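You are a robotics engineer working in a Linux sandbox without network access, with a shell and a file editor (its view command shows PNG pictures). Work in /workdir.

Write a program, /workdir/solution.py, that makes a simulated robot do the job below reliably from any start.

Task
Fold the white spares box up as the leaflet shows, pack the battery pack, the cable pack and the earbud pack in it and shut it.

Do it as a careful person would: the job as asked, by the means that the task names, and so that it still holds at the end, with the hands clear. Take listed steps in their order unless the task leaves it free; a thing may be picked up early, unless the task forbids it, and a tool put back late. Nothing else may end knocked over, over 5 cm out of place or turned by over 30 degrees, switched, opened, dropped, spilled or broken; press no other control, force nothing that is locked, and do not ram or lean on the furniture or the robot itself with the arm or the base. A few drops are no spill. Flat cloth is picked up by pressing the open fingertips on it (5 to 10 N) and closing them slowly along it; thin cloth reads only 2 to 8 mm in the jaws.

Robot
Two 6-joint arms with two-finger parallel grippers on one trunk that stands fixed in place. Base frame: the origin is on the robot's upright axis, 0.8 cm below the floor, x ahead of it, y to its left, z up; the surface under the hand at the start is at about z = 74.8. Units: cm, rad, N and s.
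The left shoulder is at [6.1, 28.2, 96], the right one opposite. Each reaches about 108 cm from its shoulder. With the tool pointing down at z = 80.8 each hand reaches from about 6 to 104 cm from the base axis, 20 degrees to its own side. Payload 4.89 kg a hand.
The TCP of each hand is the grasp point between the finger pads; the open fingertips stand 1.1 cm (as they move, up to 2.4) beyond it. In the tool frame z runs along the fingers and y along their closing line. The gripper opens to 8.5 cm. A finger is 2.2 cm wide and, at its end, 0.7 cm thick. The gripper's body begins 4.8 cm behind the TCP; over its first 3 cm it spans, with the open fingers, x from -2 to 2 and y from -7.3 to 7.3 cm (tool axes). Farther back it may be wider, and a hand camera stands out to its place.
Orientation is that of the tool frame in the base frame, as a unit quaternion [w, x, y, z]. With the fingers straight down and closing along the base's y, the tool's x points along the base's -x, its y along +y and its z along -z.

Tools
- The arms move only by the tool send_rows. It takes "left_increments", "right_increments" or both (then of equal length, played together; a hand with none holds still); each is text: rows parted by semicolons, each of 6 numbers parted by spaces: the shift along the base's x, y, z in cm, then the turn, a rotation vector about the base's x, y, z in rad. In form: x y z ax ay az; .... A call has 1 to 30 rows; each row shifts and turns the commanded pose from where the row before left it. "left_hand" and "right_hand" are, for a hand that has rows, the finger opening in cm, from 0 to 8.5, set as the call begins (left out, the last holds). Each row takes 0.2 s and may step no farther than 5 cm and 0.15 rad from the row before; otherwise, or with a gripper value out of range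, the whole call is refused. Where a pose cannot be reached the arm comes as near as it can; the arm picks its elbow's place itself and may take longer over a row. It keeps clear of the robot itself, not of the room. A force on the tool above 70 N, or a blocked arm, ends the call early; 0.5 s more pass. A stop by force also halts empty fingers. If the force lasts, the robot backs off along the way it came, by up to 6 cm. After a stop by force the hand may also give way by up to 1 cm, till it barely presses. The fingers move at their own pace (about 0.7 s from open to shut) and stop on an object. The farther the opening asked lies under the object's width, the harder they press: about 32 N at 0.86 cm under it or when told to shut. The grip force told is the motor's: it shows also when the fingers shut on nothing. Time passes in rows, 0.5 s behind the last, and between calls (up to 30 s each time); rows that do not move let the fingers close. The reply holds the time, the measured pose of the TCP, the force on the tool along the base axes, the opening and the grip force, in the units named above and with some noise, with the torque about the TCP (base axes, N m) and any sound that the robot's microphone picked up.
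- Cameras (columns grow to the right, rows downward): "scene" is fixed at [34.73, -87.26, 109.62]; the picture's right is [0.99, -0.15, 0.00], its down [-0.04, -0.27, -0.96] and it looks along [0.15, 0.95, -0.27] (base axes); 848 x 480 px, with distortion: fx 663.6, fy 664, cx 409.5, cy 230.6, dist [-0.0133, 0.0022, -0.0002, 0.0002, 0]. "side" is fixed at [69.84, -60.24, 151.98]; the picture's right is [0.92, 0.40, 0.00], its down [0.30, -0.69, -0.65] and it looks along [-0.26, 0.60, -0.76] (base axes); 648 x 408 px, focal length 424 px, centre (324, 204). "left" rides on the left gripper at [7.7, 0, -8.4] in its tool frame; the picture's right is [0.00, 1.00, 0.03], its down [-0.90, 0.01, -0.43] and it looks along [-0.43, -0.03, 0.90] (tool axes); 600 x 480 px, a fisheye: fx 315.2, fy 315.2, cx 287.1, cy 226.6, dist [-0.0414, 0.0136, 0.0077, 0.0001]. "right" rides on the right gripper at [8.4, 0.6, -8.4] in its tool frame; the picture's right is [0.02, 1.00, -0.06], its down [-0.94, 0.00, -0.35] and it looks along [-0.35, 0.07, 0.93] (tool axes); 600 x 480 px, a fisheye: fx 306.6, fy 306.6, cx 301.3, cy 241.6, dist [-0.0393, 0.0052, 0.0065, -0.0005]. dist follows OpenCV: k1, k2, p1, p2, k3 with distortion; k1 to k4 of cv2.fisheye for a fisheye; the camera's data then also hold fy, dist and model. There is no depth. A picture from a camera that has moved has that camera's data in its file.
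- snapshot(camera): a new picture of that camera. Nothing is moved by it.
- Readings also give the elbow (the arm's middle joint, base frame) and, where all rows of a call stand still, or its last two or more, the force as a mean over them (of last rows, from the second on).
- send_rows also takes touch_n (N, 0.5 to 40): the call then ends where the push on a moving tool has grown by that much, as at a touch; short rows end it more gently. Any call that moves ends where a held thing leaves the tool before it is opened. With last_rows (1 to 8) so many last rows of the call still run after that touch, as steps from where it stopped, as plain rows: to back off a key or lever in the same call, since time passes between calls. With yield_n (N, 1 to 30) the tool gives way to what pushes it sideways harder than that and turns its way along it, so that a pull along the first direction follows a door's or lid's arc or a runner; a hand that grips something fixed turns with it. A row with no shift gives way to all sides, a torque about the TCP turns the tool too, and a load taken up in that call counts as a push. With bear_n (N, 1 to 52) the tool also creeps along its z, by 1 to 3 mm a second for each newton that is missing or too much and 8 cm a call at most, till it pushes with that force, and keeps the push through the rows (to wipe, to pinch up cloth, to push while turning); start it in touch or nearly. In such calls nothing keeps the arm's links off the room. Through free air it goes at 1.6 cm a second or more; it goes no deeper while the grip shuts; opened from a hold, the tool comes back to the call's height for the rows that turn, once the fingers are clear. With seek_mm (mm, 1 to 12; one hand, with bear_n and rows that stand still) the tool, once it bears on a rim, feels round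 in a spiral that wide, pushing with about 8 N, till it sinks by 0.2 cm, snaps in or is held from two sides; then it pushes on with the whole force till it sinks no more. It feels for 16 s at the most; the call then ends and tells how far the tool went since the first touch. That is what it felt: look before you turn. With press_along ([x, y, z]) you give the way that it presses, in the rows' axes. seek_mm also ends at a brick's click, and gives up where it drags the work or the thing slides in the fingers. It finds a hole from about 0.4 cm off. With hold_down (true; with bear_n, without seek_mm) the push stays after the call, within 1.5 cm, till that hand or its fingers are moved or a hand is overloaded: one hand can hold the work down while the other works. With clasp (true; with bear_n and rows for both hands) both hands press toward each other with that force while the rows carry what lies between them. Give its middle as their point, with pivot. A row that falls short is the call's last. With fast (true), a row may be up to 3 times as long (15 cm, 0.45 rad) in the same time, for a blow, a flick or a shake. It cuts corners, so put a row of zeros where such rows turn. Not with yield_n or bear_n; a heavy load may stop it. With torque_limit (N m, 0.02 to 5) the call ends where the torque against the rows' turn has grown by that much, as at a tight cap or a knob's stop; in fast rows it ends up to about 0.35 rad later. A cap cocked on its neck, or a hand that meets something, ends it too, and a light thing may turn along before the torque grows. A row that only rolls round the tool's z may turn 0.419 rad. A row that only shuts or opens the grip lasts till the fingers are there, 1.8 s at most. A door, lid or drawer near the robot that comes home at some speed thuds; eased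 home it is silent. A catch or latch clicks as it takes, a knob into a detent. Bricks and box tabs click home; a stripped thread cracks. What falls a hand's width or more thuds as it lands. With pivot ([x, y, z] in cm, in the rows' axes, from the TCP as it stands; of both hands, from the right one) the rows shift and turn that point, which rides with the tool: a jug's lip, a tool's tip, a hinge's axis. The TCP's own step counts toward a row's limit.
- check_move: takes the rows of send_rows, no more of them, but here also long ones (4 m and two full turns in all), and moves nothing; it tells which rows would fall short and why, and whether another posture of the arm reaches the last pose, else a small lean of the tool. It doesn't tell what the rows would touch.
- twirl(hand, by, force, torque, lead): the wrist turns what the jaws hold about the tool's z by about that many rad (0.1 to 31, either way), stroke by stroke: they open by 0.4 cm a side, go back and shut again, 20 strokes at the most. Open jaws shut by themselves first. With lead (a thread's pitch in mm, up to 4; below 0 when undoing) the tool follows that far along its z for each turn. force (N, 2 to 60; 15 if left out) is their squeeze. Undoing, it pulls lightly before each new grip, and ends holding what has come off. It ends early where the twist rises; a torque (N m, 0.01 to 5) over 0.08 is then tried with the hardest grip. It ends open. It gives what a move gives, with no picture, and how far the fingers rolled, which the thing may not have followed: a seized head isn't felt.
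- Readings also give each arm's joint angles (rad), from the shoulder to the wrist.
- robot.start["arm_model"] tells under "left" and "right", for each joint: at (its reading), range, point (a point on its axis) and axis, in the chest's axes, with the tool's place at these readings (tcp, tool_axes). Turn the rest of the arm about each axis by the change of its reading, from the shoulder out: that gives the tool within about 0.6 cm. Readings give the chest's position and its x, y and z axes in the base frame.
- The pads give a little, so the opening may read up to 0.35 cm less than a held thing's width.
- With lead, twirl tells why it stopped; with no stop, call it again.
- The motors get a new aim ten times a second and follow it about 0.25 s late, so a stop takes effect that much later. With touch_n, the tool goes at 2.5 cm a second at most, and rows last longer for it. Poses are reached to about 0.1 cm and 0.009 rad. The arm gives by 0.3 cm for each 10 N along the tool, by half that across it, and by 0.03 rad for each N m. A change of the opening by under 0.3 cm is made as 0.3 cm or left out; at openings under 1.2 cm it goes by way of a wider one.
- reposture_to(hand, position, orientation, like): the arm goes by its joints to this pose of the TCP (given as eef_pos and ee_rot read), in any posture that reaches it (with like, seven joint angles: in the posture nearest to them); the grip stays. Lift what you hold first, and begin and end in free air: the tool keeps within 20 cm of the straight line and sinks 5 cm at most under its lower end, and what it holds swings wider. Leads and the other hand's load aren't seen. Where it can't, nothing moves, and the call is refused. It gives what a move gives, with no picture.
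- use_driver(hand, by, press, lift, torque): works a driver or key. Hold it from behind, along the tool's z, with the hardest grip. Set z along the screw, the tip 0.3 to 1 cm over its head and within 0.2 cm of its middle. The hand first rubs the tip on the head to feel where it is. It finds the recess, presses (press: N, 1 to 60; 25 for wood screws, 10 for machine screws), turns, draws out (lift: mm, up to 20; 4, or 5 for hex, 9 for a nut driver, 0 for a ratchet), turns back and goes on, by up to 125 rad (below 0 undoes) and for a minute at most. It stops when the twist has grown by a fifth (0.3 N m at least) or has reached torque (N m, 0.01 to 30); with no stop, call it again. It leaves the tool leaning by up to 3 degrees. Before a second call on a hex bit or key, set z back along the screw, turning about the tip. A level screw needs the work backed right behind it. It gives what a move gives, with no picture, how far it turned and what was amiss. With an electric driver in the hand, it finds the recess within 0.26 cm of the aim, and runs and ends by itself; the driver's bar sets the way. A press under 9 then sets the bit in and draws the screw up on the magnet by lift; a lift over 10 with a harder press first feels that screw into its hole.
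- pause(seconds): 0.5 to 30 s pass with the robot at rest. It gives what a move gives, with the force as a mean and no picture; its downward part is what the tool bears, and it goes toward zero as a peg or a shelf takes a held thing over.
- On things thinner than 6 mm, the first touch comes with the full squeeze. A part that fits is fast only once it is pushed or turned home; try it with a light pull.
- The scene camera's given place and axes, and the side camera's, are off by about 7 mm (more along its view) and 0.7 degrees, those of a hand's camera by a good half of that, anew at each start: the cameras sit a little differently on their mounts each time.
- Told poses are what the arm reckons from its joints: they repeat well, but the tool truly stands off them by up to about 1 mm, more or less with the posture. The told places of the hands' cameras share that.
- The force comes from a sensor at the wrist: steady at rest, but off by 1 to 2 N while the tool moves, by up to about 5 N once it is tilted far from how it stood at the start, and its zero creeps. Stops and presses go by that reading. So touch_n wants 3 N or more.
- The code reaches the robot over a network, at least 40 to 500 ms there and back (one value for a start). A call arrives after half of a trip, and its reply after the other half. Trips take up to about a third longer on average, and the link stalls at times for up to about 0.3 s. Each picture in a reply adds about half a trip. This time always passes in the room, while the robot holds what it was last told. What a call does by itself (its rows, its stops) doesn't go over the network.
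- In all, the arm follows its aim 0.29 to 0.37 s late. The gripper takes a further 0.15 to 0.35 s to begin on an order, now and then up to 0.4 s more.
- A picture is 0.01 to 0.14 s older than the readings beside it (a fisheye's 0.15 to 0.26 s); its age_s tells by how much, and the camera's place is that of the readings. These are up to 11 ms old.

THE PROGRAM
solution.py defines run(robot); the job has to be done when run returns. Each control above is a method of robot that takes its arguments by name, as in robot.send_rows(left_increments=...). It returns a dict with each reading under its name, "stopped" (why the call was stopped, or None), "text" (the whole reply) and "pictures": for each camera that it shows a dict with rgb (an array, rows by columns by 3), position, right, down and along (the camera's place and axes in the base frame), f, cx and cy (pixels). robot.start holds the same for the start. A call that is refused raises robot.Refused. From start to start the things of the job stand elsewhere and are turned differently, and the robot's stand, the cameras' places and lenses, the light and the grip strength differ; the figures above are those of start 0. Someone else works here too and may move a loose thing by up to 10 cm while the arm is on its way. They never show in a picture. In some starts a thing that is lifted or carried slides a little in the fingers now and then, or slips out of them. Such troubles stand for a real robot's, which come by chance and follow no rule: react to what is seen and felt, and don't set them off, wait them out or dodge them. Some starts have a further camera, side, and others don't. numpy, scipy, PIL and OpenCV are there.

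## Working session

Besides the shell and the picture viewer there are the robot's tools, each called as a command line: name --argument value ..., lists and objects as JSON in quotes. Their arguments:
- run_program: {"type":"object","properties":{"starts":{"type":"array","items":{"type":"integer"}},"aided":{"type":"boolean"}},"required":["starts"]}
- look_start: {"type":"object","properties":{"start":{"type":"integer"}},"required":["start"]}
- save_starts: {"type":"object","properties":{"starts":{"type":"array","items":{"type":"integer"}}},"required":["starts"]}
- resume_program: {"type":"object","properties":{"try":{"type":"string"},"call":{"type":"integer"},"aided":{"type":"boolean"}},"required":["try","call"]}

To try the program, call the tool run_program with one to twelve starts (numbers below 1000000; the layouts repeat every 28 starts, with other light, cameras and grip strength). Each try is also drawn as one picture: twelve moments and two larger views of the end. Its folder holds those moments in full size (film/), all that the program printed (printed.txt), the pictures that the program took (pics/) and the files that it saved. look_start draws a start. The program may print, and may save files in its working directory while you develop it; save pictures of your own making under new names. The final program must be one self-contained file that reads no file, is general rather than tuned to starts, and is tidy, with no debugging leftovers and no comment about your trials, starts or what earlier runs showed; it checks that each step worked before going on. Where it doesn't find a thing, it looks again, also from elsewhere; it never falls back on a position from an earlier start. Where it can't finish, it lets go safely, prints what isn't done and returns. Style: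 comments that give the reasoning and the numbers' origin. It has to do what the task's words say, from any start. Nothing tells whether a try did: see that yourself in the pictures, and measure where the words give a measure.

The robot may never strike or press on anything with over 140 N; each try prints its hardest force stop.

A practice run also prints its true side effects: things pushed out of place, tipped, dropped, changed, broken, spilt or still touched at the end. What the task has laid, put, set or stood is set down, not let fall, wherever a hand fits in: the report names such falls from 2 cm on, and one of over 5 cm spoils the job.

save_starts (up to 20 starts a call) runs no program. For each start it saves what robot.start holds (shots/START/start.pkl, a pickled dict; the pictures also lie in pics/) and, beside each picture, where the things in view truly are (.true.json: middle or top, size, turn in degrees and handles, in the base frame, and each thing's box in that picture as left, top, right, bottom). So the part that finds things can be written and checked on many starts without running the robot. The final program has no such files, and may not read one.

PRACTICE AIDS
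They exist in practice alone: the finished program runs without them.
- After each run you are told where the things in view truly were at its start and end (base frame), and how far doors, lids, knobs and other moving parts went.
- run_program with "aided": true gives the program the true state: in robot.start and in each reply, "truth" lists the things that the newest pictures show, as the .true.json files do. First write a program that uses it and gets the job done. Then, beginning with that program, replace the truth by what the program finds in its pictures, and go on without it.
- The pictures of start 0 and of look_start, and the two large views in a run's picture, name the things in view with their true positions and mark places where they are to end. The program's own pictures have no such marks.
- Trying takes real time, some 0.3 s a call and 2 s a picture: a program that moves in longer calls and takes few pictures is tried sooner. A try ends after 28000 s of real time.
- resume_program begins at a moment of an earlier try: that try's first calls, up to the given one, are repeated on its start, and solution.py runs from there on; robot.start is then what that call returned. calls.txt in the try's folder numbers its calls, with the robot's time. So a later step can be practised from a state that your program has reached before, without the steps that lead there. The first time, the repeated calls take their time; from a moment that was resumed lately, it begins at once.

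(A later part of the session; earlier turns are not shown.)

```bash
cd /workdir; cat src/place.py src/aid.py
```

```text
# ---------------------------------------------------------------- the workplace

OUTLINE = cv2.convexHull(np.vstack(list(RIMS.values()))[:, :2].astype(np.float32))
OUTLINE_POINTS = rim_points(OUTLINE[:, 0], 3)


def in_base(box, points):
    origin, axes = frame_of(box)
    return origin + np.asarray(points, float) @ axes.T


def in_box(box, points):
    origin, axes = frame_of(box)
    return (points - origin) @ axes


def gap_to_blank(box, point):
    return -cv2.pointPolygonTest(OUTLINE, tuple(map(float, in_box(box, point)[:2])), True)


def leaning(hand, degrees=0):
    """Tool axes in the box frame: fingers down, the body and camera toward the hand's own side."""
    out = X * SIGN[hand]
    return tool_axes(-swing(Z, out, degrees), out)


class Workplace:
    """Knows where the box, the packs and the free table are, and moves the hands among them."""

    def __init__(self, robot):
        self.robot, self.arms = robot, Arms(robot)
        self.mounts = {hand: np.zeros(6) for hand in HANDS}
        self.box = dict(x=55, y=0, z=74.5, yaw=-90)     # just the middle of the space to search
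        self.table, self.packs, self.views = None, {}, []

    # ---- moving

    def at(self, point, axes, on_tool=TIP):
        """The pose that puts a point of the tool on a point of the box frame."""
        R = frame_of(self.box)[1] @ axes
        return in_base(self.box, point) - R @ on_tool, R

    def where(self, hand, on_tool=TIP):
        p, R = self.arms.aim[hand]
        return in_box(self.box, p + R @ on_tool)

    def felt(self, hand):
        return self.arms.force(hand) @ frame_of(self.box)[1]

    def travel(self, goals, height=10, grip=None):
        """Up till the fingertips are `height` over the table, across, and down to the goals."""
        def raised(p, R):
            return p + Z * max(0, self.box["z"] + height - (p + R @ TIP)[2]), R

        up = {hand: raised(*self.arms.aim[hand]) for hand in goals}
        if any(self.where(hand)[2] < height - 0.5 for hand in goals):
            self.arms.follow([up])
        over, halfway = {hand: raised(*goals[hand]) for hand in goals}, {}
        for hand in goals:
            # The shortest turn may lead past the wrist's stop; this pose picks the way round.
            (p0, R0), (p1, R1) = up[hand], over[hand]
            roll = wrist_roll(hand, p1, R1[:, 0]) - wrist_roll(hand, p0, R0[:, 0])
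            by = roll + wrap(heading(R1[:, 0]) - heading(R0[:, 0]) - roll)
            halfway[hand] = (p0 + p1) / 2, turn(Z, by / 2) @ R0
        self.arms.follow([halfway, over, goals], grip=grip)
        if self.arms.miss(goals) > 0.15:
            self.note('miss %.2f' % self.arms.miss(goals))
            self.arms.make_good(goals)

    def park(self, hand):
        """Out of the other hand's way."""
        place = vec(48, 0, self.box["z"] + 32) + 42 * OWN_SIDE[hand]
        if np.linalg.norm(place - self.arms.aim[hand][0]) > 1:
            self.travel({hand: (place, tool_axes(-Z, OWN_SIDE[hand]))}, height=17)

    def press_on(self, hand, spot, axes, newton):
        """Hold the card down there with the lowest corner of the shut fingertips."""
        corner = TIP - np.sign(np.round(axes[2], 3)) * (1.1, 0.7, 0)
        self.arms.ease(hand)
        self.travel({hand: self.at(spot + 2.5 * Z, axes, corner)}, grip=0)
        self.arms.move(hand, self.at(spot + 0.9 * Z, axes, corner))
        if not self.arms.touch(hand, -1.8 * Z, step=0.3):
            raise Failed("the card is not under the holding hand")
        self.arms.bear(hand, newton)

    # ---- looking

    def snap(self, *hands):
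        self.robot.pause(seconds=0.5)       # pictures are older than the poses beside them
        return [View(hand, self.robot.snapshot(camera=hand)["pictures"][hand], self.arms.pose(hand),
                     self.arms.opening(hand), self.mounts[hand]) for hand in hands]

    def look_from(self, middle, apart, height, cameras=OWN_SIDE):
        """Two views, from hands that hang open to the left and right of that place."""
        for hand in HANDS:
            self.arms.ease(hand)
        middle = vec(*middle[:2], self.box["z"] + height)
        self.travel({hand: (middle + OWN_SIDE[hand] * apart / 2, tool_axes(-Z, cameras[hand]))
                     for hand in HANDS}, height=15, grip=8.5)
        return self.snap(*HANDS)

    def look_round(self):
        """Four views from above the leaflet's top, which cover the whole table."""
        return (self.look_from(42 * X, 40, 44, {hand: -X for hand in HANDS})
                + self.look_from(56 * X, 56, 42))

    def survey(self):
        """Find the flat blank, the table's height and extent, and the packs."""
        self.arms.follow([{hand: (p + vec(-4, 0, 8), R) for hand, (p, R) in self.arms.aim.items()}])
        loose = dict(x=3, y=3, yaw=10)
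        for _ in range(3):
            views = self.look_round()
            guesses = [search_box(view, {**self.box, "x": 55, "y": 0}, 40, range(0, 360, 4)) for view in views]
            self.box, _ = max((fit_box(views, box, loose) for box in guesses), key=lambda fit: fit[1])
            # The blank's known outline, seen from six places, also shows how the cameras sit.
            views += self.look_from(in_base(self.box, MIDDLE), 30, 27)
            self.box, share = fit_box(views, self.box, {**loose, "z": 1}, self.mounts.values())
            if share > 0.85:
                break
        else:
            raise Failed("the flat box is not to be found")
        # Its height they can't tell from their own; that is felt.
        hand = "left" if self.box["y"] > 0 else "right"
        self.park(OTHER[hand])
        self.travel({hand: (in_base(self.box, 5.5 * Z), tool_axes(-Z, OWN_SIDE[hand]))}, grip=0)
        if not self.arms.touch(hand, -6 * Z):
            raise Failed("the table is not where it was seen")
        self.box["z"] += self.where(hand)[2] - HALF
        self.arms.shift(hand, 8 * Z)
        self.box, _ = fit_box(views, self.box, loose, self.mounts.values())
        self.table = Table(views[:4], self.box)
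        self.packs = find_packs(views, self.table, self.box)

    def locate(self, *folds):
        """Look at the box, and measure its place and those folds' angles anew."""
        # Panels that stand upright hardly show in the silhouette; they are measured one by one.
        upright = [name for name in folds if name.startswith(HANDS)]
        loose = {"x": 2, "y": 2, "yaw": 5, **{name: 25 for name in folds if name not in upright}}
        for height in (27, 27, 40):
            self.views = self.look_from(in_base(self.box, MIDDLE), 30, height)
            box, share = fit_box(self.views, self.box, loose)
            if share < 0.65:
                yaws = self.box["yaw"] + np.arange(-44, 45, 4)
                moved = [fit_box(self.views, search_box(view, self.box, 14, yaws), loose) for view in self.views]
                box, share = max([(box, share)] + moved, key=lambda fit: fit[1])
            if share > 0.5:
                for name in upright:
                    box[name] = measure_fold(self.views, box, name, range(-60 if "ear" in name else 0, 121, 2))
                self.box = box
                return share
        raise Failed("the box is not to be found")

    def find_pack(self, name):
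        self.packs.pop(name, None)
        for _ in range(2):
            self.packs.update(find_packs(self.look_round(), self.table, self.box))
            if name in self.packs:
                return
        raise Failed("the %s is not to be found" % name)

    # ---- handling packs

    CARRY = 4.7         # a carried pack's height: just enough for the box's walls
    PACK_TCP = 2.5      # the TCP over a held pack's bottom: the fingertips end 0.4 above that

    def hand_for(self, point):
        """The hand on that side of the box, unless its elbow would have to fold too tightly."""
        hand = "left" if point[1] > in_base(self.box, MIDDLE)[1] else "right"
        return hand if np.linalg.norm(from_shoulder(hand, point)) > 29 else OTHER[hand]

    def pack_pose(self, hand, middle, across, height=0):
        """Jaws across a pack there, with the camera at the end where it has room."""
        def drawback(side):
            camera = middle + 8 * side
            room = min(self.table.room_at(camera), gap_to_blank(self.box, camera) + 3)
            roll = abs(wrist_roll(hand, middle, side))
            return roll + 1000 * (roll > 155) + 30 * max(0, 2 - room)

        side = min((np.cross(Z, across), np.cross(across, Z)), key=drawback)
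        return vec(*middle[:2], self.box["z"] - HALF + self.PACK_TCP + height), tool_axes(-Z, side)

    def holds_pack(self, hand):
        return self.arms.opening(hand) > 3 and self.arms.reply[hand + "_grip_force"] > 8

    def pick_up(self, name):
        """Look at the pack from close by, take it across its width and lift it. Returns the hand."""
        arms = self.arms
        for _ in range(7):
            if name not in self.packs:
                self.find_pack(name)
            known = self.packs.pop(name)
            hand = self.hand_for(known["middle"])
            self.park(OTHER[hand])
            self.travel({hand: self.pack_pose(hand, known["middle"], known["across"], 6)}, height=15, grip=8.5)
            pack = find_packs(self.snap(hand), self.table, self.box).get(name)
            if pack is None:
                continue
            self.packs[name] = pack
            if np.linalg.norm(pack["middle"] - known["middle"]) > 2:
                continue
            self.travel({hand: self.pack_pose(hand, pack["middle"], pack["across"], 2)}, height=3,
                        grip=pack["width"] + 2)
            if not arms.touch(hand, -2 * Z, newton=5, step=0.4):
                # Only a little under its width, so as not to crush the carton.
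                for squeeze in (0.45, 0.85):
                    if not self.holds_pack(hand):
                        arms.set_grip(hand, pack["width"] - squeeze)
                arms.shift(hand, self.CARRY * Z, step=1.2)
                if self.holds_pack(hand):
                    return hand
        raise Failed("the %s would not be taken" % name)

    def set_down(self, hand):
        """Lower the held pack till it stands, open just enough and rise."""
        arms = self.arms
        arms.shift(hand, (self.PACK_TCP + 2 - self.where(hand, 0 * Z)[2]) * Z, step=1)
        arms.touch(hand, -2.4 * Z, step=0.25)
        arms.set_grip(hand, arms.opening(hand) + 0.7)
        arms.shift(hand, 5 * Z, step=1)

    def put_aside(self, name, is_free):
        """Move a pack to the nearest place on the table that `is_free` and has room for a hand."""
        hand = self.pick_up(name)
        pack, table = self.packs[name], self.table
        places = table.grid.points[::4, ::4][((table.support > 6) & (table.room > 9))[::4, ::4]] + PACK_H * Z
        for place in sorted(places, key=lambda p: np.linalg.norm(p - pack["middle"])):
            if (is_free(place) and 32 < np.linalg.norm(from_shoulder(hand, place)) < 78
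                    and all(np.linalg.norm(place - p["middle"]) > 11 for p in self.packs.values() if p is not pack)):
                self.arms.shift(hand, place - pack["middle"], step=2)
                pack["middle"] = place
                break
        self.set_down(hand)


# ---- development aids (not part of the final program)
import pickle, traceback
np.set_printoptions(precision=1, suppress=True, linewidth=160)
TRUE=lambda n:{'flap':'lid flap'}.get(n,n.replace('wing','lid wing'))
ABBR=lambda k:''.join(w[0] for w in k.split())
F1=lambda v:','.join('%.1f'%(a+0.) for a in np.round(v,1))
class Tap:
    def __init__(s, r): s.r=r; s.start=r.start; s.Refused=r.Refused; s.T={}; s.n=0; s.eat(r.start); s.sound=''; s.t=0
    def eat(s, rep):
        for t in rep.get('truth', []): s.T[t['name'].replace('white spares box ', '')]=t
    def __getattr__(s, k):
        def f(**a):
            rep=getattr(s.r,k)(**a); s.n+=1; s.eat(rep); s.t=rep.get('time_s',s.t)
            if rep.get('stopped') and 'as was asked' not in rep['stopped']: s.sound+=' STOP '+rep['stopped'][:90]
            s.sound+=' '.join(l[:220].replace('out of reach, approached as far as the arm can','OOR') for l in rep['text'].split('\n') if 'sound' in l or 'heard' in l or 'out of reach' in l); return rep
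        return f
class Dev(Job):
    def __init__(s, robot):
        s.tap=Tap(robot); super().__init__(s.tap); s.log=[]; s.seen={}; s.f=open('log.txt','w'); s.raw=robot; s.sim=type(robot).__name__=='Sim'; s.shots=[]
    def snap(s,*hands):
        if s.sim: return []
        V=super().snap(*hands)
        for i,v in enumerate(V): s.shots.append((s.tap.n-len(V)+1+i,v.hand,{k:a for k,a in v.picture.items() if k!='rgb'},v.tool,v.opening,v.mount,dict(s.box),dict(s.tap.T)))
        return V
    def locate(s,*folds):
        T=s.tap.T
        if s.sim:
            s.look_from(in_base(s.box,MIDDLE),30,27); s.true(); s.note('look'); return 1
        q=super().locate(*folds); t='look %.2f '%q+' '.join('%s~%.0f'%(ABBR(TRUE(n)),s.box[n]) for n in folds)
        if 'white spares box' in T:
            b=T['white spares box']; t+=' err %s/%.1f'%(F1((WALL_Y*(Y+swing(-Y,Z,s.box.get('floor',0)))-in_box(s.box,np.array(b['centre'])))),wrap(s.box['yaw']-b['yaw']))
        s.note(t); return q
    def true(s):
        T=s.tap.T; d=s.raw.d; R=d.body('floor').xmat.reshape(3,3); yaw=heading(R[:,0]); t=np.degrees(np.arcsin(-R[2,1]))
        c=d.body('back wall').xpos*100-turn(Z,yaw)@(WALL_Y*Y)
        s.box={n:T[TRUE(n)]['now'] for n in PANELS if n!='floor'}; s.box.update(x=c[0],y=c[1],z=s.raw.z0+.14,yaw=yaw,floor=t); s.box['back wall']-=t
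    def survey(s):
        if not s.sim:
            super().survey(); T=s.tap.T
            return s.note('survey '+' '.join('%s(%s)'%(n[0],F1((p['middle']-T[n]['centre'])[:2] if n in T else p['middle'][:2])) for n,p in s.packs.items()))
        s.true(); t=s.table=Table.__new__(Table); g=t.grid=Grid(frame_of(s.box)[0]-HALF*Z,64,.5); x,y=g.points[...,0],g.points[...,1]; a,b=globals().get('STRIP',(27,70))
        t.support=depth_in((x>a)&(x<b)&(abs(y)<50),.5); t.room=depth_in((x>15)&(x<b)&(abs(y)<50),.5)
        def fp(*a): return {n:dict(middle=np.array(s.tap.T[n]['centre'])+.8*Z,across=swing(X,Y,s.tap.T[n]['yaw']),width=4.8,length=7) for n in PACK_HUES}
        globals()['find_packs']=fp; s.packs=fp()
    def note(s, tag, hand=None):
        T=s.tap.T; now={ABBR(k):round(v['now']) for k,v in T.items() if 'now' in v}
        if 'white spares box' in T:
            b=T['white spares box']; now['box']='%s/%.0f/%.0f'%(F1(in_box(s.box,np.array(b['centre']))),b['yaw'],b['tilt'])
            for n in PACK_HUES:
                if n in T and abs(q:=in_box(s.box,np.array(T[n]['centre']))).max()<12: now[n[:3]]='%s/%.0f/%.0f'%(F1(q),(T[n]['yaw']-b['yaw']+90)%180-90,T[n]['tilt'])
        new={k:v for k,v in now.items() if (s.seen.get(k)!=v if isinstance(v,str) else abs(s.seen.get(k,0)-v)>=2)}; s.seen.update(new)
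        if tag[:4]=='look' and not s.sim: new.pop('box',0)
        ch=' '.join('%s=%s'%kv for kv in new.items()); line='%d %s '%(s.tap.n,tag)
        if hand:
            p,R=s.arms.pose(hand); w=s.arms.opening(hand); I=lambda v:','.join('%d'%a for a in np.round(v))
            line+='%s(%s) F(%s) '%(hand[0],F1(in_box(s.box,p+R[:,2]*tip_length(w))),I(s.felt(hand)))+('w%.2f '%w if w>.05 else '')
            if np.linalg.norm(s.felt(OTHER[hand]))>3: line+='O(%s) '%I(s.felt(OTHER[hand]))
        if s.sim: ch+=s.raw.hard(); s.raw.tag='%d %s'%(s.tap.n,tag)
        s.f.write(line+ch+' '+s.tap.sound+'\n'); s.f.flush(); s.tap.sound=''
        s.log.append(('%d %s'%(s.tap.n,tag),{h:(*s.arms.pose(h),s.arms.opening(h)) for h in HANDS},dict(T)))
def run(robot):
    j=Dev(robot); first=0; G=globals()
    if 'STATE' in G:
        first,j.tap.n,j.box,j.mounts,j.packs,tb,gr,j.arms.aim,j.arms.bearing=pickle.loads(G['STATE']); j.table=Table.__new__(Table); j.table.__dict__=tb; j.table.grid=Grid(gr,64,.5)
        if j.sim: b=j.box; j.survey(); j.box=b
    try:
        for i,step in list(enumerate(j.steps()))[first:G.get('LAST')]:
            step(); j.f.write('== %d %s done, call %d, %.0f s\n'%(i,step.__name__,j.tap.n,j.tap.t))
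            tb={k:(v.astype(np.float16) if isinstance(v,np.ndarray) else v) for k,v in j.table.__dict__.items() if k!='grid'}
            pickle.dump((i+1,j.tap.n,j.box,j.mounts,j.packs,tb,j.table.grid.points.mean((0,1)),j.arms.aim,j.arms.bearing),open('state%d.pkl'%i,'wb'))
            if j.sim: robot.save(str(i))
    except Exception as e:
        j.note('FAILED %s'%e); print('FAILED',e if isinstance(e,Failed) else traceback.format_exc()[-500:])
    pickle.dump(j.log,open('log.pkl','wb')); pickle.dump(j.shots,open('shots.pkl','wb'))
```

```bash
cd /workdir; sed -n 1,260p src/fold.py
```

```text
# ---------------------------------------------------------------- the job

def upright_fingers(out, camera_out=True):
    """Shut upright fingers whose narrow side faces a panel's edge, and that side's tip."""
    return (tool_axes(-Z, out), NAIL) if camera_out else (tool_axes(-Z, -out), TIP + 1.1 * X)


def on_front(wall, top, inner, r):
    """The point `r` along the inner wall's outer face, with the front's three folds at these angles."""
    return (-WALL_Y * Y + WALL_H * swing(-Y, Z, wall) + TOP_W * swing(-Y, Z, wall + top)
            + r * swing(-Y, Z, wall + top + inner) - HALF * swing(Z, Y, wall + top + inner))


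def on_lid(wall, lid, r):
    """The point `r` along the lid's outer face, with the back wall and lid at these angles."""
    return WALL_Y * Y + WALL_H * swing(Y, Z, wall) + r * swing(Y, Z, wall + lid) - HALF * swing(Z, -Y, wall + lid)


def on_flap(lid, flap, r):
    """The same for the flap, with the back wall upright."""
    return (WALL_Y * Y + WALL_H * Z + LID_D * swing(Z, -Y, lid) + r * swing(Z, -Y, lid + flap)
            + HALF * swing(Y, Z, lid + flap))


WRIST = 26.6        # from the fingertips back to the wrist's middle
FLOOR_HOLD = tool_axes(-(Z + 0.36 * Y - 0.25 * X), -Y)
BACKING = tool_axes(-(Z - 0.6 * X + 0.6 * Y), -X)

# What the two halves of the work need, in the box frame: points that must be on the table,
# points that must be clear of the leaflet, and the fingertips' most awkward poses.
FRONT_WORK = {
    "on table": vec((-16, -7, 0), (16, -7, 0), (-8, 18, 0), (8, 18, 0)),
    "clear": np.vstack([OUTLINE_POINTS, 23 * X, -23 * X]),
    "left": [(vec(-5.5, 3, 10), FLOOR_HOLD)],
    "right": [(vec(3, -12.5, 8), tool_axes(-swing(Z, -Y, 40), X)), (vec(3, -12.5, 3.5), tool_axes(-swing(Z, -Y, 40), X)),
              (vec(3, -6, 4), tool_axes(-swing(Z, -Y, 56), X))],
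}
LID_WORK = {
    "on table": vec((-10, -3, 0), (10, -3, 0), (-12, 20, 0), (12, 20, 0)),
    "clear": vec((-22, 15, 0), (22, 15, 0), (-8, 23, 0), (8, 23, 0), (2, 25.5, 0)),
    "left": [(vec(0, 9.5, 3), BACKING)],
    "right": [(vec(2, 25.5, 10), tool_axes(-Z, -Y)), (vec(0, 16, 16), turn(X, -15) @ leaning("right"))],
}


class Job(Workplace):
    """A crease springs back by half its angle, 70 to 80 degrees at most, so most are overfolded."""

    # ---- single panels

    def peel(self, hand, hinge, out, length, degrees, camera_out=True):
        """Lift a panel that lies flat on the table. Returns the crease's point as it was felt.

        No finger gets under flat card, so the fingers press on its cut edge with about 13 N and
        take it up by friction. That is barely enough; rocking them from corner to corner first
        walks the edge up the pad, till the push itself helps to raise the panel.
        """
        arms, (axes, nail) = self.arms, upright_fingers(out, camera_out)
        own_side = OWN_SIDE[hand] @ frame_of(self.box)[1]
        toward_robot = -X @ frame_of(self.box)[1]
        way = -np.sign(np.cross(Z, out) @ (own_side + 0.5 * toward_robot))     # away from the other hand

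        def cocked(yaw, roll):
            return turn(Z, way * yaw) @ turn(out, way * roll) @ axes

        def press(point, axes, newton):
            """Go on from that point till the edge pushes back so hard; the blank creeps meanwhile."""
            for _ in range(7):
                arms.move(hand, self.at(point, axes, nail), step=0.2)
                missing = newton - (self.felt(hand) - zero) @ out
                if abs(missing) < 2.5:
                    break
                point = point - out * np.clip(missing * arms.GIVE, -0.25, 0.25)
            self.note('bite', hand)
            return point

        beside = hinge + out * (length + 0.7)
        self.travel({hand: self.at(beside + 2.5 * Z, cocked(8, 0), nail)}, grip=0)
        zero = self.felt(hand)
        for _ in range(3):
            arms.move(hand, self.at(beside + 0.5 * Z, cocked(8, 0), nail))
            if arms.touch(hand, -1.1 * Z, step=0.15):
                arms.shift(hand, 0.03 * Z)
            else:       # past the table's edge
                arms.move(hand, self.at(beside - 0.15 * Z, cocked(8, 0), nail))
            if self.where(hand, nail)[2] > 0.1:
                raise Failed("a panel's edge is not where it was seen")
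            edge = press(self.where(hand, nail) - 0.9 * out, cocked(8, 0), 10) + 0.25 * out
            arms.move(hand, *[self.at(edge - depth * out + rise * Z, cocked(yaw, roll), nail)
                              for yaw, roll, depth, rise in (
                                  (8, 5, 0.3, 0.08), (8, 10, 0.3, 0.17), *[(8, 15, 0.3, 0.25)] * 2,
                                  (3, 15, 0.35, 0.25), (-3, 15, 0.35, 0.25), (-8, 15, 0.3, 0.25),
                                  (-8, 8, 0.35, 0.2), (-8, 0, 0.4, 0.15))], step=0.1)
            centre = press(edge - 0.5 * out + 0.2 * Z, axes, 15) - out * length - 0.2 * Z
            arms.move(hand, *[self.at(centre + length * swing(out, Z, a), axes, nail)
                              for a in np.linspace(12 / length, degrees, 7)], step=0.2)
            self.note('peeled', hand)
            if (self.felt(hand) - zero) @ out > 2.5:        # it still pushes back, so it came along
                return centre + 15 * arms.GIVE * out + HALF * Z
            arms.move(hand, self.at(beside + (length + 0.5) * Z, cocked(8, 0), nail))
        raise Failed("a panel would not lift")

    def fold_leaf(self, name, hand, anchor, hinge, length, degrees):
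        """Fold a panel by that much and let it spring back, while the other hand holds the anchor."""
        arms, out, axes = self.arms, PANELS[name][2], frame_of(self.box)[1]
        # The wrist can't turn the camera to the far side. And where the hands would stand one
        # behind the other, they are set a little apart.
        camera_out = (axes @ out)[0] < 0.7
        own_side = OWN_SIDE[hand] @ axes
        aside = (own_side - out * (own_side @ out)) * (0.8 if name == 'flap' else 1)
        hinge = hinge + 2.5 * aside
        fingers = upright_fingers(out, camera_out)

        def against(angle):
            up = swing(out, Z, angle)
            return self.at(hinge + length * up - HALF * swing(Z, -out, angle) - 0.15 * out
                           - 0.85 * (Z if angle < 90 else up), *fingers)

        self.press_on(OTHER[hand], anchor - 2 * out - 3.5 * aside,
                      tool_axes(-swing(Z, -own_side, 33), -own_side), 42)
        self.note('hold', OTHER[hand])
        if self.box.get(name, 0) < 30:
            hinge = self.peel(hand, hinge, out, length, 50 if name == "flap" else 30, camera_out)
        else:
            self.travel({hand: against(30)}, grip=0)
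        arms.move(hand, *[against(a) for a in np.linspace(75 if name == "flap" else 48, min(degrees, 166), 12)], step=0.4)
        self.note('over', hand)
        for angle in range(171, degrees + 1, 5):        # the last bit may bind
            if np.linalg.norm(arms.force(hand)) < 33:
                arms.move(hand, against(angle), step=0.2)
                self.note('over', hand)
        self.box[name] = min(degrees / 2, 90)
        self.box.update({ear: -43 for ear in PANELS if PANELS[ear][0] == name})
        arms.move(hand, *[against(a) for a in np.linspace(degrees - 30, self.box[name] - 25, 4)], step=1)
        self.note('rest', hand)

    def fold_checked(self, name, least, *how):
        for _ in range(3):
            try:
                self.fold_leaf(name, *how)
            except Failed as trouble:
                print("%s: %s" % (name, trouble))
            self.locate(name)
            if self.box[name] > least:
                return
        raise Failed("the %s does not stay up" % name)

    def fold_side(self, side, hand):
        self.fold_checked(side + " side", 70, hand, 0 * X, SIGN[side] * SIDE_X * X, WALL_H, 176)

    # ---- bringing the blank round

    def drawback(self, box, work):
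        """By how many cm that place for the box lacks table, room or reach for that work."""
        support = self.table.support_at(in_base(box, work["on table"])).min()
        room = self.table.room_at(in_base(box, work["clear"])).min()
        lack = max(0, 2 - support) + max(0, 2 - room)
        for hand in HANDS:
            wrists = in_base(box, [tip - WRIST * axes[:, 2] for tip, axes in work[hand]])
            # An arm is stretched at 90 cm, and its wrist meets the trunk at x = 10.
            lack += max(0, 12 - wrists[:, 0].min(), max(np.linalg.norm(from_shoulder(hand, w)) for w in wrists) - 87)
        return lack

    def in_reach(self, box, work):
        yaw = frame_of(box)[1]
        return all(self.arms.can_reach(hand, [(in_base(box, tip - axes @ TIP), yaw @ axes) for tip, axes in work[hand]])
                   for hand in HANDS)

    def working_place(self, work):
        """Where the blank can lie for that work, with its front toward the robot."""
        def cost(box):
            in_the_way = sum(gap_to_blank(box, pack["middle"]) < 7.5 for pack in self.packs.values())
            return (10 * self.drawback(box, work) + 2 * self.drawback(box, LID_WORK) + 3 * in_the_way
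                    + 0.1 * abs(box["x"] - 54) + 0.3 * abs(box["y"]) + 0.2 * abs(box["yaw"] + 95))

        places = [{**self.box, "x": x, "y": y, "yaw": yaw} for x in range(34, 76)
                  for y in range(-12, 13, 3) for yaw in (-109, -102, -95, -88)]
        for box in sorted(places, key=cost)[:150]:
            if self.in_reach(box, work):
                self.note('goal %s lack %.1f %.1f' % ([box[k] for k in ('x', 'y', 'yaw')], self.drawback(box, work), self.drawback(box, LID_WORK)))
                return box
        raise Failed("there is no place in reach to fold the box")

    def slide_path(self, goal):
        """The blank's places on its way there: turning about its middle, and off the leaflet."""
        start, end = in_base(self.box, MIDDLE), in_base(goal, MIDDLE)
        by, path = wrap(goal["yaw"] - self.box["yaw"]), []
        for share in np.arange(1, 16) / 16:
            yaw = self.box["yaw"] + share * by
            x, y, _ = start + share * (end - start) - turn(Z, yaw) @ MIDDLE
            options = [{**goal, "x": x - back, "y": y, "yaw": yaw} for back in (0, 1, -1, 2, -2, 3, -3, 4, 5, 6)]
            path.append(max(options, key=lambda b: min(2, self.table.room_at(in_base(b, OUTLINE_POINTS)).min())))
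        return path + [{**goal, "yaw": self.box["yaw"] + by}]

    def clear_packs(self, goal):
        """Put aside the packs that the sliding blank or the folding hands would meet."""
        path = self.slide_path(goal)

        def is_free(place, extra=1.5):
            return (gap_to_blank(goal, place) >= 7.5 + extra
                    and all(gap_to_blank(box, place) > 5 + extra for box in [self.box] + path))

        for name in PACK_HUES:
            if name not in self.packs:
                self.find_pack(name)
        for name in PACK_HUES:
            if not is_free(self.packs[name]["middle"], 0):
                self.put_aside(name, is_free)
                self.note('aside ' + name)

    def handiest_side(self):
        """The side, and the hand for it, that has most room beside it where the blank lies now."""
        def room(side):
            spot = in_base(self.box, 16 * SIGN[side] * X)
            return min(self.table.support_at(spot) + 1, self.table.room_at(spot) - 3,
                       *[np.linalg.norm(spot - pack["middle"]) - 6 for pack in self.packs.values()])

        side = max(HANDS, key=room)
        return side, "left" if (frame_of(self.box)[1] @ X)[1] * SIGN[side] > 0 else "right"

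    def slide(self, side, path):
        """Take the blank by its raised side and slide it along these places."""
        arms, handle = self.arms, vec(SIGN[side] * (SIDE_X + 0.1), 0, 1.3)
        halfway = path[len(path) // 2]
        spot = in_base(halfway, handle)
        hand = "left" if spot[1] > 0 else "right"
        axes = tool_axes(-Z, min((Y, -Y), key=lambda v: abs(wrist_roll(hand, spot, frame_of(halfway)[1] @ v))))
        self.park(OTHER[hand])
        self.travel({hand: self.at(handle + 3.5 * Z, axes)}, grip=4.5)
        if not arms.touch(hand, -3.5 * Z, newton=5, step=0.5):
            arms.set_grip(hand, 0)
            self.note('grip', hand)
            if arms.opening(hand) > 0.15:
                arms.move(hand, *[(in_base(box, handle + 0.1 * Z + TIP), frame_of(box)[1] @ axes) for box in path],
                          step=1.2)
                self.box.update({key: path[-1][key] for key in ("x", "y", "yaw")})
                self.note('slid', hand)
            arms.set_grip(hand, 4.5)

    def bring(self, side, goal):
        for _ in range(5):
            by = abs(wrap(goal["yaw"] - self.box["yaw"]))
            if by < 3 and np.hypot(goal["x"] - self.box["x"], goal["y"] - self.box["y"]) < 0.8:
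                return
            path = self.slide_path(goal)
            self.slide(side, path if by < 110 else path[:len(path) // 2])       # the wrist's range
            self.locate()
        raise Failed("the box would not slide to its working place")

    def raise_sides(self):
        """Leaflet, picture 2. The first side then is the handle by which the blank is brought round."""
        goal = self.working_place(FRONT_WORK)
        self.clear_packs(goal)
        self.locate()
        first, hand = self.handiest_side()
        self.fold_side(first, hand)
        self.bring(first, goal)
        self.fold_side(OTHER[first], OTHER[first])
```

```bash
cd /workdir; sed -n 260,490p src/fold.py
```

```text
        self.fold_side(OTHER[first], OTHER[first])

    def make_room(self, work):
        """On a narrow or far table no one place will do for both the front and the lid."""
        if self.drawback(self.box, work) > 1 or not self.in_reach(self.box, work):
            goal = self.working_place(work)
            self.clear_packs(goal)
            self.locate()
            self.bring("right", goal)

    # ---- ears and front

    def sweep_ear(self, hand, name):
        """Shut fingers sweep the ear round; it comes back to about square.

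        They push low down, far out and at first slowly: else the side gives way instead, and the
        ear's lower corner digs into the wall beneath it.
        """
        out, end = X * SIGN[hand], PANELS[name][2]

        def spot(angle, height=0.55):
            return self.at(out * SIDE_X + end * EAR_Y + height * Z + 4.2 * swing(end, -out, angle), leaning(hand))

        # Overfolding the side has bent its ears outward by about 45 degrees. A front ear must
        # stay short of square, to lie close to the front wall.
        self.travel({hand: spot(-110)}, height=6, grip=0)
        for angles, step in (((-90, -70), 0.7), (range(-55, 21, 15), 0.22),
                             (np.linspace(35, 152 if "back" in name else 138, 8), 0.45)):
            self.arms.move(hand, *[spot(a) for a in angles], step=step)
            self.note('ear', hand)
        self.arms.move(hand, *[spot(a) for a in (110, 85, 60)], spot(50, 6), step=1.5)

    def fold_ears(self):
        """Leaflet, picture 3."""
        for hand in HANDS:
            ears = [hand + " front ear", hand + " back ear"]
            for _ in range(3):
                self.press_on(OTHER[hand], -2 * SIGN[hand] * X, leaning(OTHER[hand], 28), 30)
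                for name in ears:
                    self.sweep_ear(hand, name)
                    self.box[name] = 82
                self.locate(hand + " side", *ears)
                ears = [name for name in ears if self.box[name] < 65]
                if not ears:
                    break
            else:
                raise Failed("the %s does not stay folded in" % ears[0])

    def jaws(self, point, lean, opening):
        """The right hand's jaws across the front wall, the inner finger's tip at that point."""
        return self.at(3 * X + point - swing(Y, Z, lean) * opening / 2, tool_axes(-swing(Z, -Y, lean), X),
                       Z * tip_length(opening))

    def hold_floor(self):
        self.press_on("left", vec(-5.5, 2, 0), FLOOR_HOLD, 40)

    def raise_front(self):
        """Leaflet, picture 4. The strip is lifted by its end, which bends it at the wall's top edge."""
        arms, x = self.arms, 3 * X
        self.hold_floor()
        self.peel("right", x - LID_Y * Y, -Y, 4.38, 55)
        arms.move("right", self.at(x + vec(0, -8.3, 3.6), *upright_fingers(-Y)), step=0.3)
        self.note('curl', 'right')
        arms.move("right", self.at(x + vec(0, -12.5, 4), *upright_fingers(-Y)), step=1)
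        self.box["wall top"] = 42
        self.locate("wall top")

        # Now the strip stands steeply enough for the jaws, which lead the wall up by it.
        def by_strip(wall):
            axes = tool_axes(-swing(Z, Y, wall / 3.5), X)
            return self.at(x + on_front(wall, 80 + wall / 3.5 - wall, 10, 0.6), axes,
                           TIP - HALF * np.sign(axes[1, 1]) * Y)

        self.hold_floor()
        self.travel({"right": self.jaws(vec(0, -7, 1.9), 0, 6.5)}, grip=6.5)
        arms.move("right", by_strip(2), step=0.2, grip=0)
        self.note('grip', 'right')
        for seg in ((10, 20, 30, 45, 60, 75, 91), (70, 48)):
            arms.move("right", *[by_strip(wall) for wall in seg], step=0.4)
            self.note('raise', 'right')
        arms.set_grip("right", 5)
        self.box["front wall"] = 42
        self.locate("front wall", "wall top")

    def roll_inner_wall(self):
        """Leaflet, picture 5. The open jaws take the strip over the ears and shut it like a book."""
        arms, hand = self.arms, "right"
        self.hold_floor()
        arms.heard = ""
        self.travel({hand: self.jaws(vec(0, -10, 5.1), 40, 4.3)}, grip=4.3)
        arms.move(hand, self.jaws(vec(0, -7, 5.4), 47, 4.3), self.jaws(on_front(90, 45, 2, 2.4), 55, 4.3), step=0.4)
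        self.note('up', hand)
        for top, inner, height in ((65, 3, 2.4), (80, 7, 2.1), (88, 14, 1.8), (90, 26, 1.5), (90, 40, 1.4),
                                   (90, 55, 1.4), (88, 72, 1.4)):
            outer = vec(0, -WALL_Y - HALF, height)
            span = on_front(90, top, inner, 2.8) - outer
            opening, lean = np.linalg.norm(span), max(0, heading(span[1:]))
            arms.move(hand, self.jaws(outer + span, lean, opening), step=0.2, grip=opening - 0.2)
            self.note('pinch', hand)
        # The tabs drag on the floor, so the last bit takes a grip right at the wall's foot.
        for opening, grip in ((2.0, 2.0), (1.4, 1.2), (1.0, 0)):
            arms.move(hand, self.jaws(vec(0, outer[1] + opening, 0.55), 0, opening), step=0.2, grip=grip)
            self.note('latch', hand)
        # The tabs are now past their slots. With a push on the wall's top they drop in as the jaws open.
        self.press_on("left", vec(-6, -5.1, 4.3), tool_axes(-(Z - 0.5 * X), -Y), 25)
        self.note('press', 'left')
        arms.set_grip(hand, 6)
        self.note('open', hand)
        self.box.update({"front wall": 89, "wall top": 80, "inner wall": 99, "left side": 89, "right side": 89})
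        self.locate("front wall")
        if "click" not in arms.heard:
            raise Failed("the inner wall's tabs did not click home")

    # ---- back wall and lid

    def fold_back_wall(self):
        """Leaflet, picture 6. With the lid held down, the tray is pushed up on end against it.

        The box is left resting on its lid, so that the wings can be folded on the table.
        """
        arms, crease = self.arms, WALL_Y * Y + 2 * X

        def against(angle, bite=0.3):
            return self.at(crease + turn(X, -angle) @ vec(0, bite - 2 * WALL_Y - HALF, 2.9), *upright_fingers(-Y))

        self.make_room(LID_WORK)
        self.press_on("left", vec(-1, 18, 0), leaning("left", 30), 35)
        self.travel({"right": against(0, -1)}, grip=0)
        arms.move("right", against(0), step=0.3)
        self.note('push', 'right')
        for seg in (range(4, 30, 4), range(32, 70, 6), range(69, 94, 6), range(87, 46, -8)):
            arms.move("right", *[against(a) for a in seg], step=0.5)
            self.note('tip', 'right')
        arms.move("right", against(44, -2), step=0.3)
        self.note('rest', 'right')
        self.box["floor"] = 42
        self.locate("floor")

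    def tip_forward(self):
        """Take the tray by its side and stand it on its floor again."""
        arms, crease, tilt = self.arms, WALL_Y * Y, self.box["floor"]

        def grip(angle, back_off=0):
            return self.at(crease + turn(X, -angle) @ (vec(SIDE_X, 0.3, 2) - crease),
                           turn(X, 25 - angle) @ tool_axes(-Z, -Y), TIP + back_off * Z)

        self.travel({"right": grip(tilt, 4)}, height=14, grip=3.5)
        arms.move("right", grip(tilt), step=1)
        arms.set_grip("right", 0)
        self.note('grip', 'right')
        arms.move("right", *[grip(a) for a in np.linspace(tilt, 0, 6)], step=0.5)
        self.note('down', 'right')
        arms.set_grip("right", 3.5)
        arms.move("right", grip(0, 4), step=1.5)
        self.box.update({"floor": 0, "back wall": tilt})
        self.locate("back wall", "lid")

    def fold_lid_leaves(self):
        """Leaflet, picture 7. The flap is folded less: only its spring keeps the lid shut."""
        for hand in HANDS:
            self.fold_checked(hand + " wing", 78, hand, 15.5 * Y, vec(SIGN[hand] * WING_X, 15.6, 0), LEAF_H, 186)
        self.fold_checked("flap", 35, "right", 15 * Y, FLAP_Y * Y, LEAF_H, 105)
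        self.tip_forward()

    def pack_in(self, name, x):
        arms = self.arms
        hand = self.pick_up(name)
        self.note('picked', hand)
        axes, height = tool_axes(-Z, -Y), self.where(hand)[2]
        beside = vec(22 * np.sign(self.where(hand)[0]), 0, height)
        self.travel({hand: self.at(beside, axes)}, height=0)
        arms.move(hand, self.at(vec(x(arms.opening(hand) + 0.1), 0.15, height), axes), step=2)
        self.snap(hand)
        self.note('over', hand)
        self.set_down(hand)
        self.note('placed', hand)
        self.locate("back wall", "lid")

    def pack_all(self):
        for name, slot in zip(PACK_HUES, (-1, 0, 1)):
            self.pack_in(name, lambda width: slot * (8.5 - width / 2))

    def shut(self):
        """Leaflet, picture 8. One finger of the open hand lowers the lid, the other tucks the flap in."""
        arms, hand = self.arms, "right"

        def fork(point, lean, opening=6):
            return self.at(point, turn(X, lean) @ leaning(hand), vec(0, -opening / 2, tip_length(opening)))

        def tuck(lid, flap, give=0):
            top, front = on_lid(90, lid, 7.9), on_flap(lid, flap, 2)
            opening = np.linalg.norm(top - front)
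            arms.move(hand, fork(top + give * Y, heading((top - front)[1:]), opening), step=0.25, grip=opening)
            self.note('tuck', hand)

        # The box would tip backward or slide, so the left hand leans on the front wall's top.
        self.press_on("left", vec(-5, -6.9, 3.6), tool_axes(-(Z - 0.55 * X - 0.22 * Y), -Y), 30)
        self.travel({hand: fork(on_lid(35, 0, LID_D) - 1.5 * Z, -15)}, height=16, grip=6)
        arms.move(hand, *[fork(on_lid(a, 0, LID_D) - 2 * Z, -15) for a in range(40, 91, 5)], step=1)
        self.note('up', hand)
        arms.move(hand, *[fork(on_lid(91, a, 8), -15 - a / 3) for a in (10, 20, 30, 39)], step=0.5)
        self.note('lid', hand)
        tuck(39, 54)
        tuck(40, 68)
        # From here on the push goes backward: the left hand makes way, and backs the box from behind.
        arms.ease("left")
        axes = BACKING
        face = TIP - 0.7 * np.sign(axes[1, 1]) * Y
        arms.move("left", self.at(vec(-17, -6, 8), leaning("left", 28)), self.at(vec(-17, 10, 6), axes, face),
                  self.at(vec(0, 8.5, 2.6), axes, face))
        arms.move("left", self.at(vec(0, 5.75, 2.6), axes, face), step=0.5)
        for stage in ((47, 70), (54, 76), (62, 90, 0.1), (70, 103, 0.25), (77, 99, 0.2)):
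            tuck(*stage)
        arms.shift(hand, frame_of(self.box)[1] @ vec(0, -1, 0.3), step=0.2)
        self.note('let', hand)
        arms.move("left", self.at(vec(0, 9, 3), axes, face), self.at(vec(-17, 10, 6), axes, face))
        arms.shift(hand, 4 * Z, step=0.5)
        arms.move(hand, self.at(vec(0, -2, 9), leaning(hand)), grip=0)
        arms.move(hand, self.at(vec(0, -2, 3.9), leaning(hand)), step=0.3)
        self.note('press', hand)
        arms.shift(hand, 3 * Z, step=0.5)
        self.box.update({"back wall": 88, "lid": 92, "flap": 86})
        self.locate("back wall", "lid")

    def steps(self):
        return [self.survey, self.raise_sides, self.fold_ears, self.raise_front, self.roll_inner_wall,
                self.fold_back_wall, self.fold_lid_leaves, self.pack_all, self.shut]
```

```bash
cd /workdir; cat ll sm; cat runs/033_start5/log.txt | cut -c1-150; ls runs/033_start5 runs/033_start1
```

```text
#!/bin/sh
# ll logfile from-step [to-step] [hide]
sed 's/O([^)]*) //' $1 | tac | awk -v a="$2" -v b="${3:-99}" 'BEGIN{k=50} /^==/{k=$2} (k>=a&&k<=b)||/FAIL/' | tac | grep -v -E "${4:-hold|edge}" | cut -c1-150
#!/bin/sh
# sm NNN [n]: short summary of a batch: goals, last finished step, last n lines
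for d in runs/$1*; do echo "# $d: $(grep -E '^==' $d/log.txt | tail -1) $(grep -o 'goal.*lack [0-9. ]*' $d/log.txt | tr '\n' ' ')"; grep -q FAIL $d/log.txt && sed 's/O([^)]*) //' $d/log.txt | grep -v -E "hold|miss" | tail -${2:-3} | cut -c1-130; done; true
17 survey e(0.1,-0.1) c(0.0,-0.1) b(0.0,0.0) box=0.0,-0.1,0.0/-78/0 
== 0 survey done, call 17, 30 s
21 goal [41, 12, -102] lack 0.6 2.5  
34 aside earbud pack  
39 look 0.98  err 0.1,0.1,0.0/-0.2  
43 hold l(-1.1,0.5,0.7) F(3,-2,42)  
49 bite r(15.1,-0.4,-0.1) F(9,1,0) O(2,-2,42)  
51 bite r(15.0,-0.5,0.0) F(13,0,0) O(1,-2,41) rs=4 
52 peeled r(14.4,-0.5,1.8) F(12,-2,2) O(0,-1,41) rs=33 box=-0.2,-0.1,0.0/-78/0 
53 over r(8.4,-0.5,1.7) F(17,-4,19) O(-1,-1,41) rbe=-36 rs=150 rfe=-36 
54 over r(8.2,-0.5,1.2) F(11,-3,14) O(-1,-1,41) rbe=-76 rs=160 rfe=-76 
55 over r(8.2,-0.5,1.1) F(13,-4,20) O(-2,-1,41) rbe=-79 rfe=-79 
56 rest r(12.9,-0.5,2.6) F(-1,0,0) O(-2,-2,42) rbe=-40 rs=88 rfe=-40 
62 look 0.92 rs~88 err 0.0,0.1,0.0/-0.2  
66 grip l(10.3,0.1,1.3) F(0,0,1) w0.27 rs=90 box=0.1,-0.1,0.0/-78/0 
67 slid l(10.3,0.1,1.5) F(1,0,0) w0.27 box=0.2,-0.1,0.0/-102/0 
73 look 0.91  err 0.0,0.2,0.0/-0.0 rs=88 
77 hold r(1.0,0.6,0.7) F(2,1,42)  
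83 bite l(-15.2,-0.3,-0.1) F(-9,0,1) O(3,1,42)  
86 bite l(-15.1,-0.5,0.0) F(-13,0,1) O(4,1,43) ls=5 box=0.1,-0.1,0.0/-102/0 
87 peeled l(-14.5,-0.5,1.9) F(-10,0,3) O(5,1,42) ls=34 
88 over l(-8.5,-0.5,1.6) F(-13,-6,23) O(5,1,42) lbe=-39 ls=151 lfe=-39 
89 over l(-8.3,-0.5,1.1) F(-8,-5,17) O(5,1,42) lbe=-77 ls=160 lfe=-77 
90 over l(-8.3,-0.5,1.1) F(-11,-7,23) O(4,2,42) lbe=-79 lfe=-79 
91 rest l(-13.0,-0.5,2.5) F(1,0,1) O(5,1,43) lbe=-40 ls=88 lfe=-40 
97 look 0.89 ls~88 err 0.0,0.1,0.0/-0.1  
== 1 raise_sides done, call 97, 173 s
103 ear l(-14.0,-6.7,0.5) F(1,1,1) O(5,2,30)  
104 ear l(-8.6,-9.2,0.5) F(0,-1,1) O(5,1,30) ls=90 lfe=44 
105 ear l(-7.3,-2.2,0.5) F(1,0,0) O(2,1,30) ls=86 lfe=156 
108 ear l(-14.0,6.7,0.5) F(1,0,1) O(2,1,30) lfe=80 
109 ear l(-8.6,9.4,0.5) F(0,0,0) O(2,1,30) lbe=41 ls=89 
110 ear l(-8.0,1.7,0.5) F(1,0,1) O(2,1,30) lbe=166 ls=84 
117 look 0.93 ls~84 lfe~78 lbe~88 err 0.0,0.1,0.0/-0.1 lbe=86 
122 miss 0.15  
125 ear r(14.1,-6.7,0.5) F(1,0,0) O(1,0,31)  
126 ear r(8.7,-9.4,0.6) F(2,0,0) O(1,0,32) rs=91 rfe=41 
127 ear r(7.2,-2.3,0.6) F(0,-1,0) O(0,0,31) rs=85 rfe=156 
130 ear r(14.0,6.7,0.5) F(1,0,0) O(1,-1,31) rfe=80 
131 ear r(8.7,9.3,0.6) F(1,0,0) O(0,-1,31) rbe=41 rs=89 
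132 ear r(8.2,1.6,0.5) F(0,1,0) O(0,0,31) rbe=169 rs=84 
139 look 0.95 rs~86 rfe~78 rbe~88 err 0.0,0.1,0.0/-0.1 rbe=87 
== 2 fold_ears done, call 139, 282 s
148 bite r(2.9,-15.1,0.0) F(1,-8,3) O(1,-4,41) box=0.0,0.0,0.0/-102/0 
156 bite r(3.1,-13.1,0.2) F(1,-2,2) O(1,-3,41)  
157 peeled r(3.1,-10.9,3.4) F(0,0,0) O(1,-2,40)  
162 bite r(2.8,-15.0,0.0) F(1,-8,3) O(1,-2,40)  
170 bite r(3.0,-13.0,0.2) F(1,-2,3) O(1,-1,40) box=0.0,0.1,0.0/-102/0 
171 peeled r(3.0,-10.9,3.5) F(1,-1,0) O(1,-1,40) box=0.1,0.1,0.0/-102/0 
177 bite r(2.8,-14.9,0.0) F(1,-8,3) O(1,-1,40)  
181 bite r(3.1,-14.7,0.0) F(5,-14,0) O(1,3,38) box=0.0,0.3,0.0/-101/0 
182 peeled r(3.0,-12.2,3.4) F(1,-1,0) O(0,4,39) wt=15 box=0.0,0.4,0.0/-101/0 
183 FAILED a panel would not lift  
runs/033_start1:
calls.txt
film
film.png
log.pkl
log.txt
pics
printed.txt
shots.pkl
solution.py
state0.pkl
state1.pkl
state2.pkl
state3.pkl
state4.pkl
state5.pkl
state6.pkl
state7.pkl
state8.pkl

runs/033_start5:
calls.txt
film
film.png
log.pkl
log.txt
pics
printed.txt
shots.pkl
solution.py
state0.pkl
state1.pkl
state2.pkl
```

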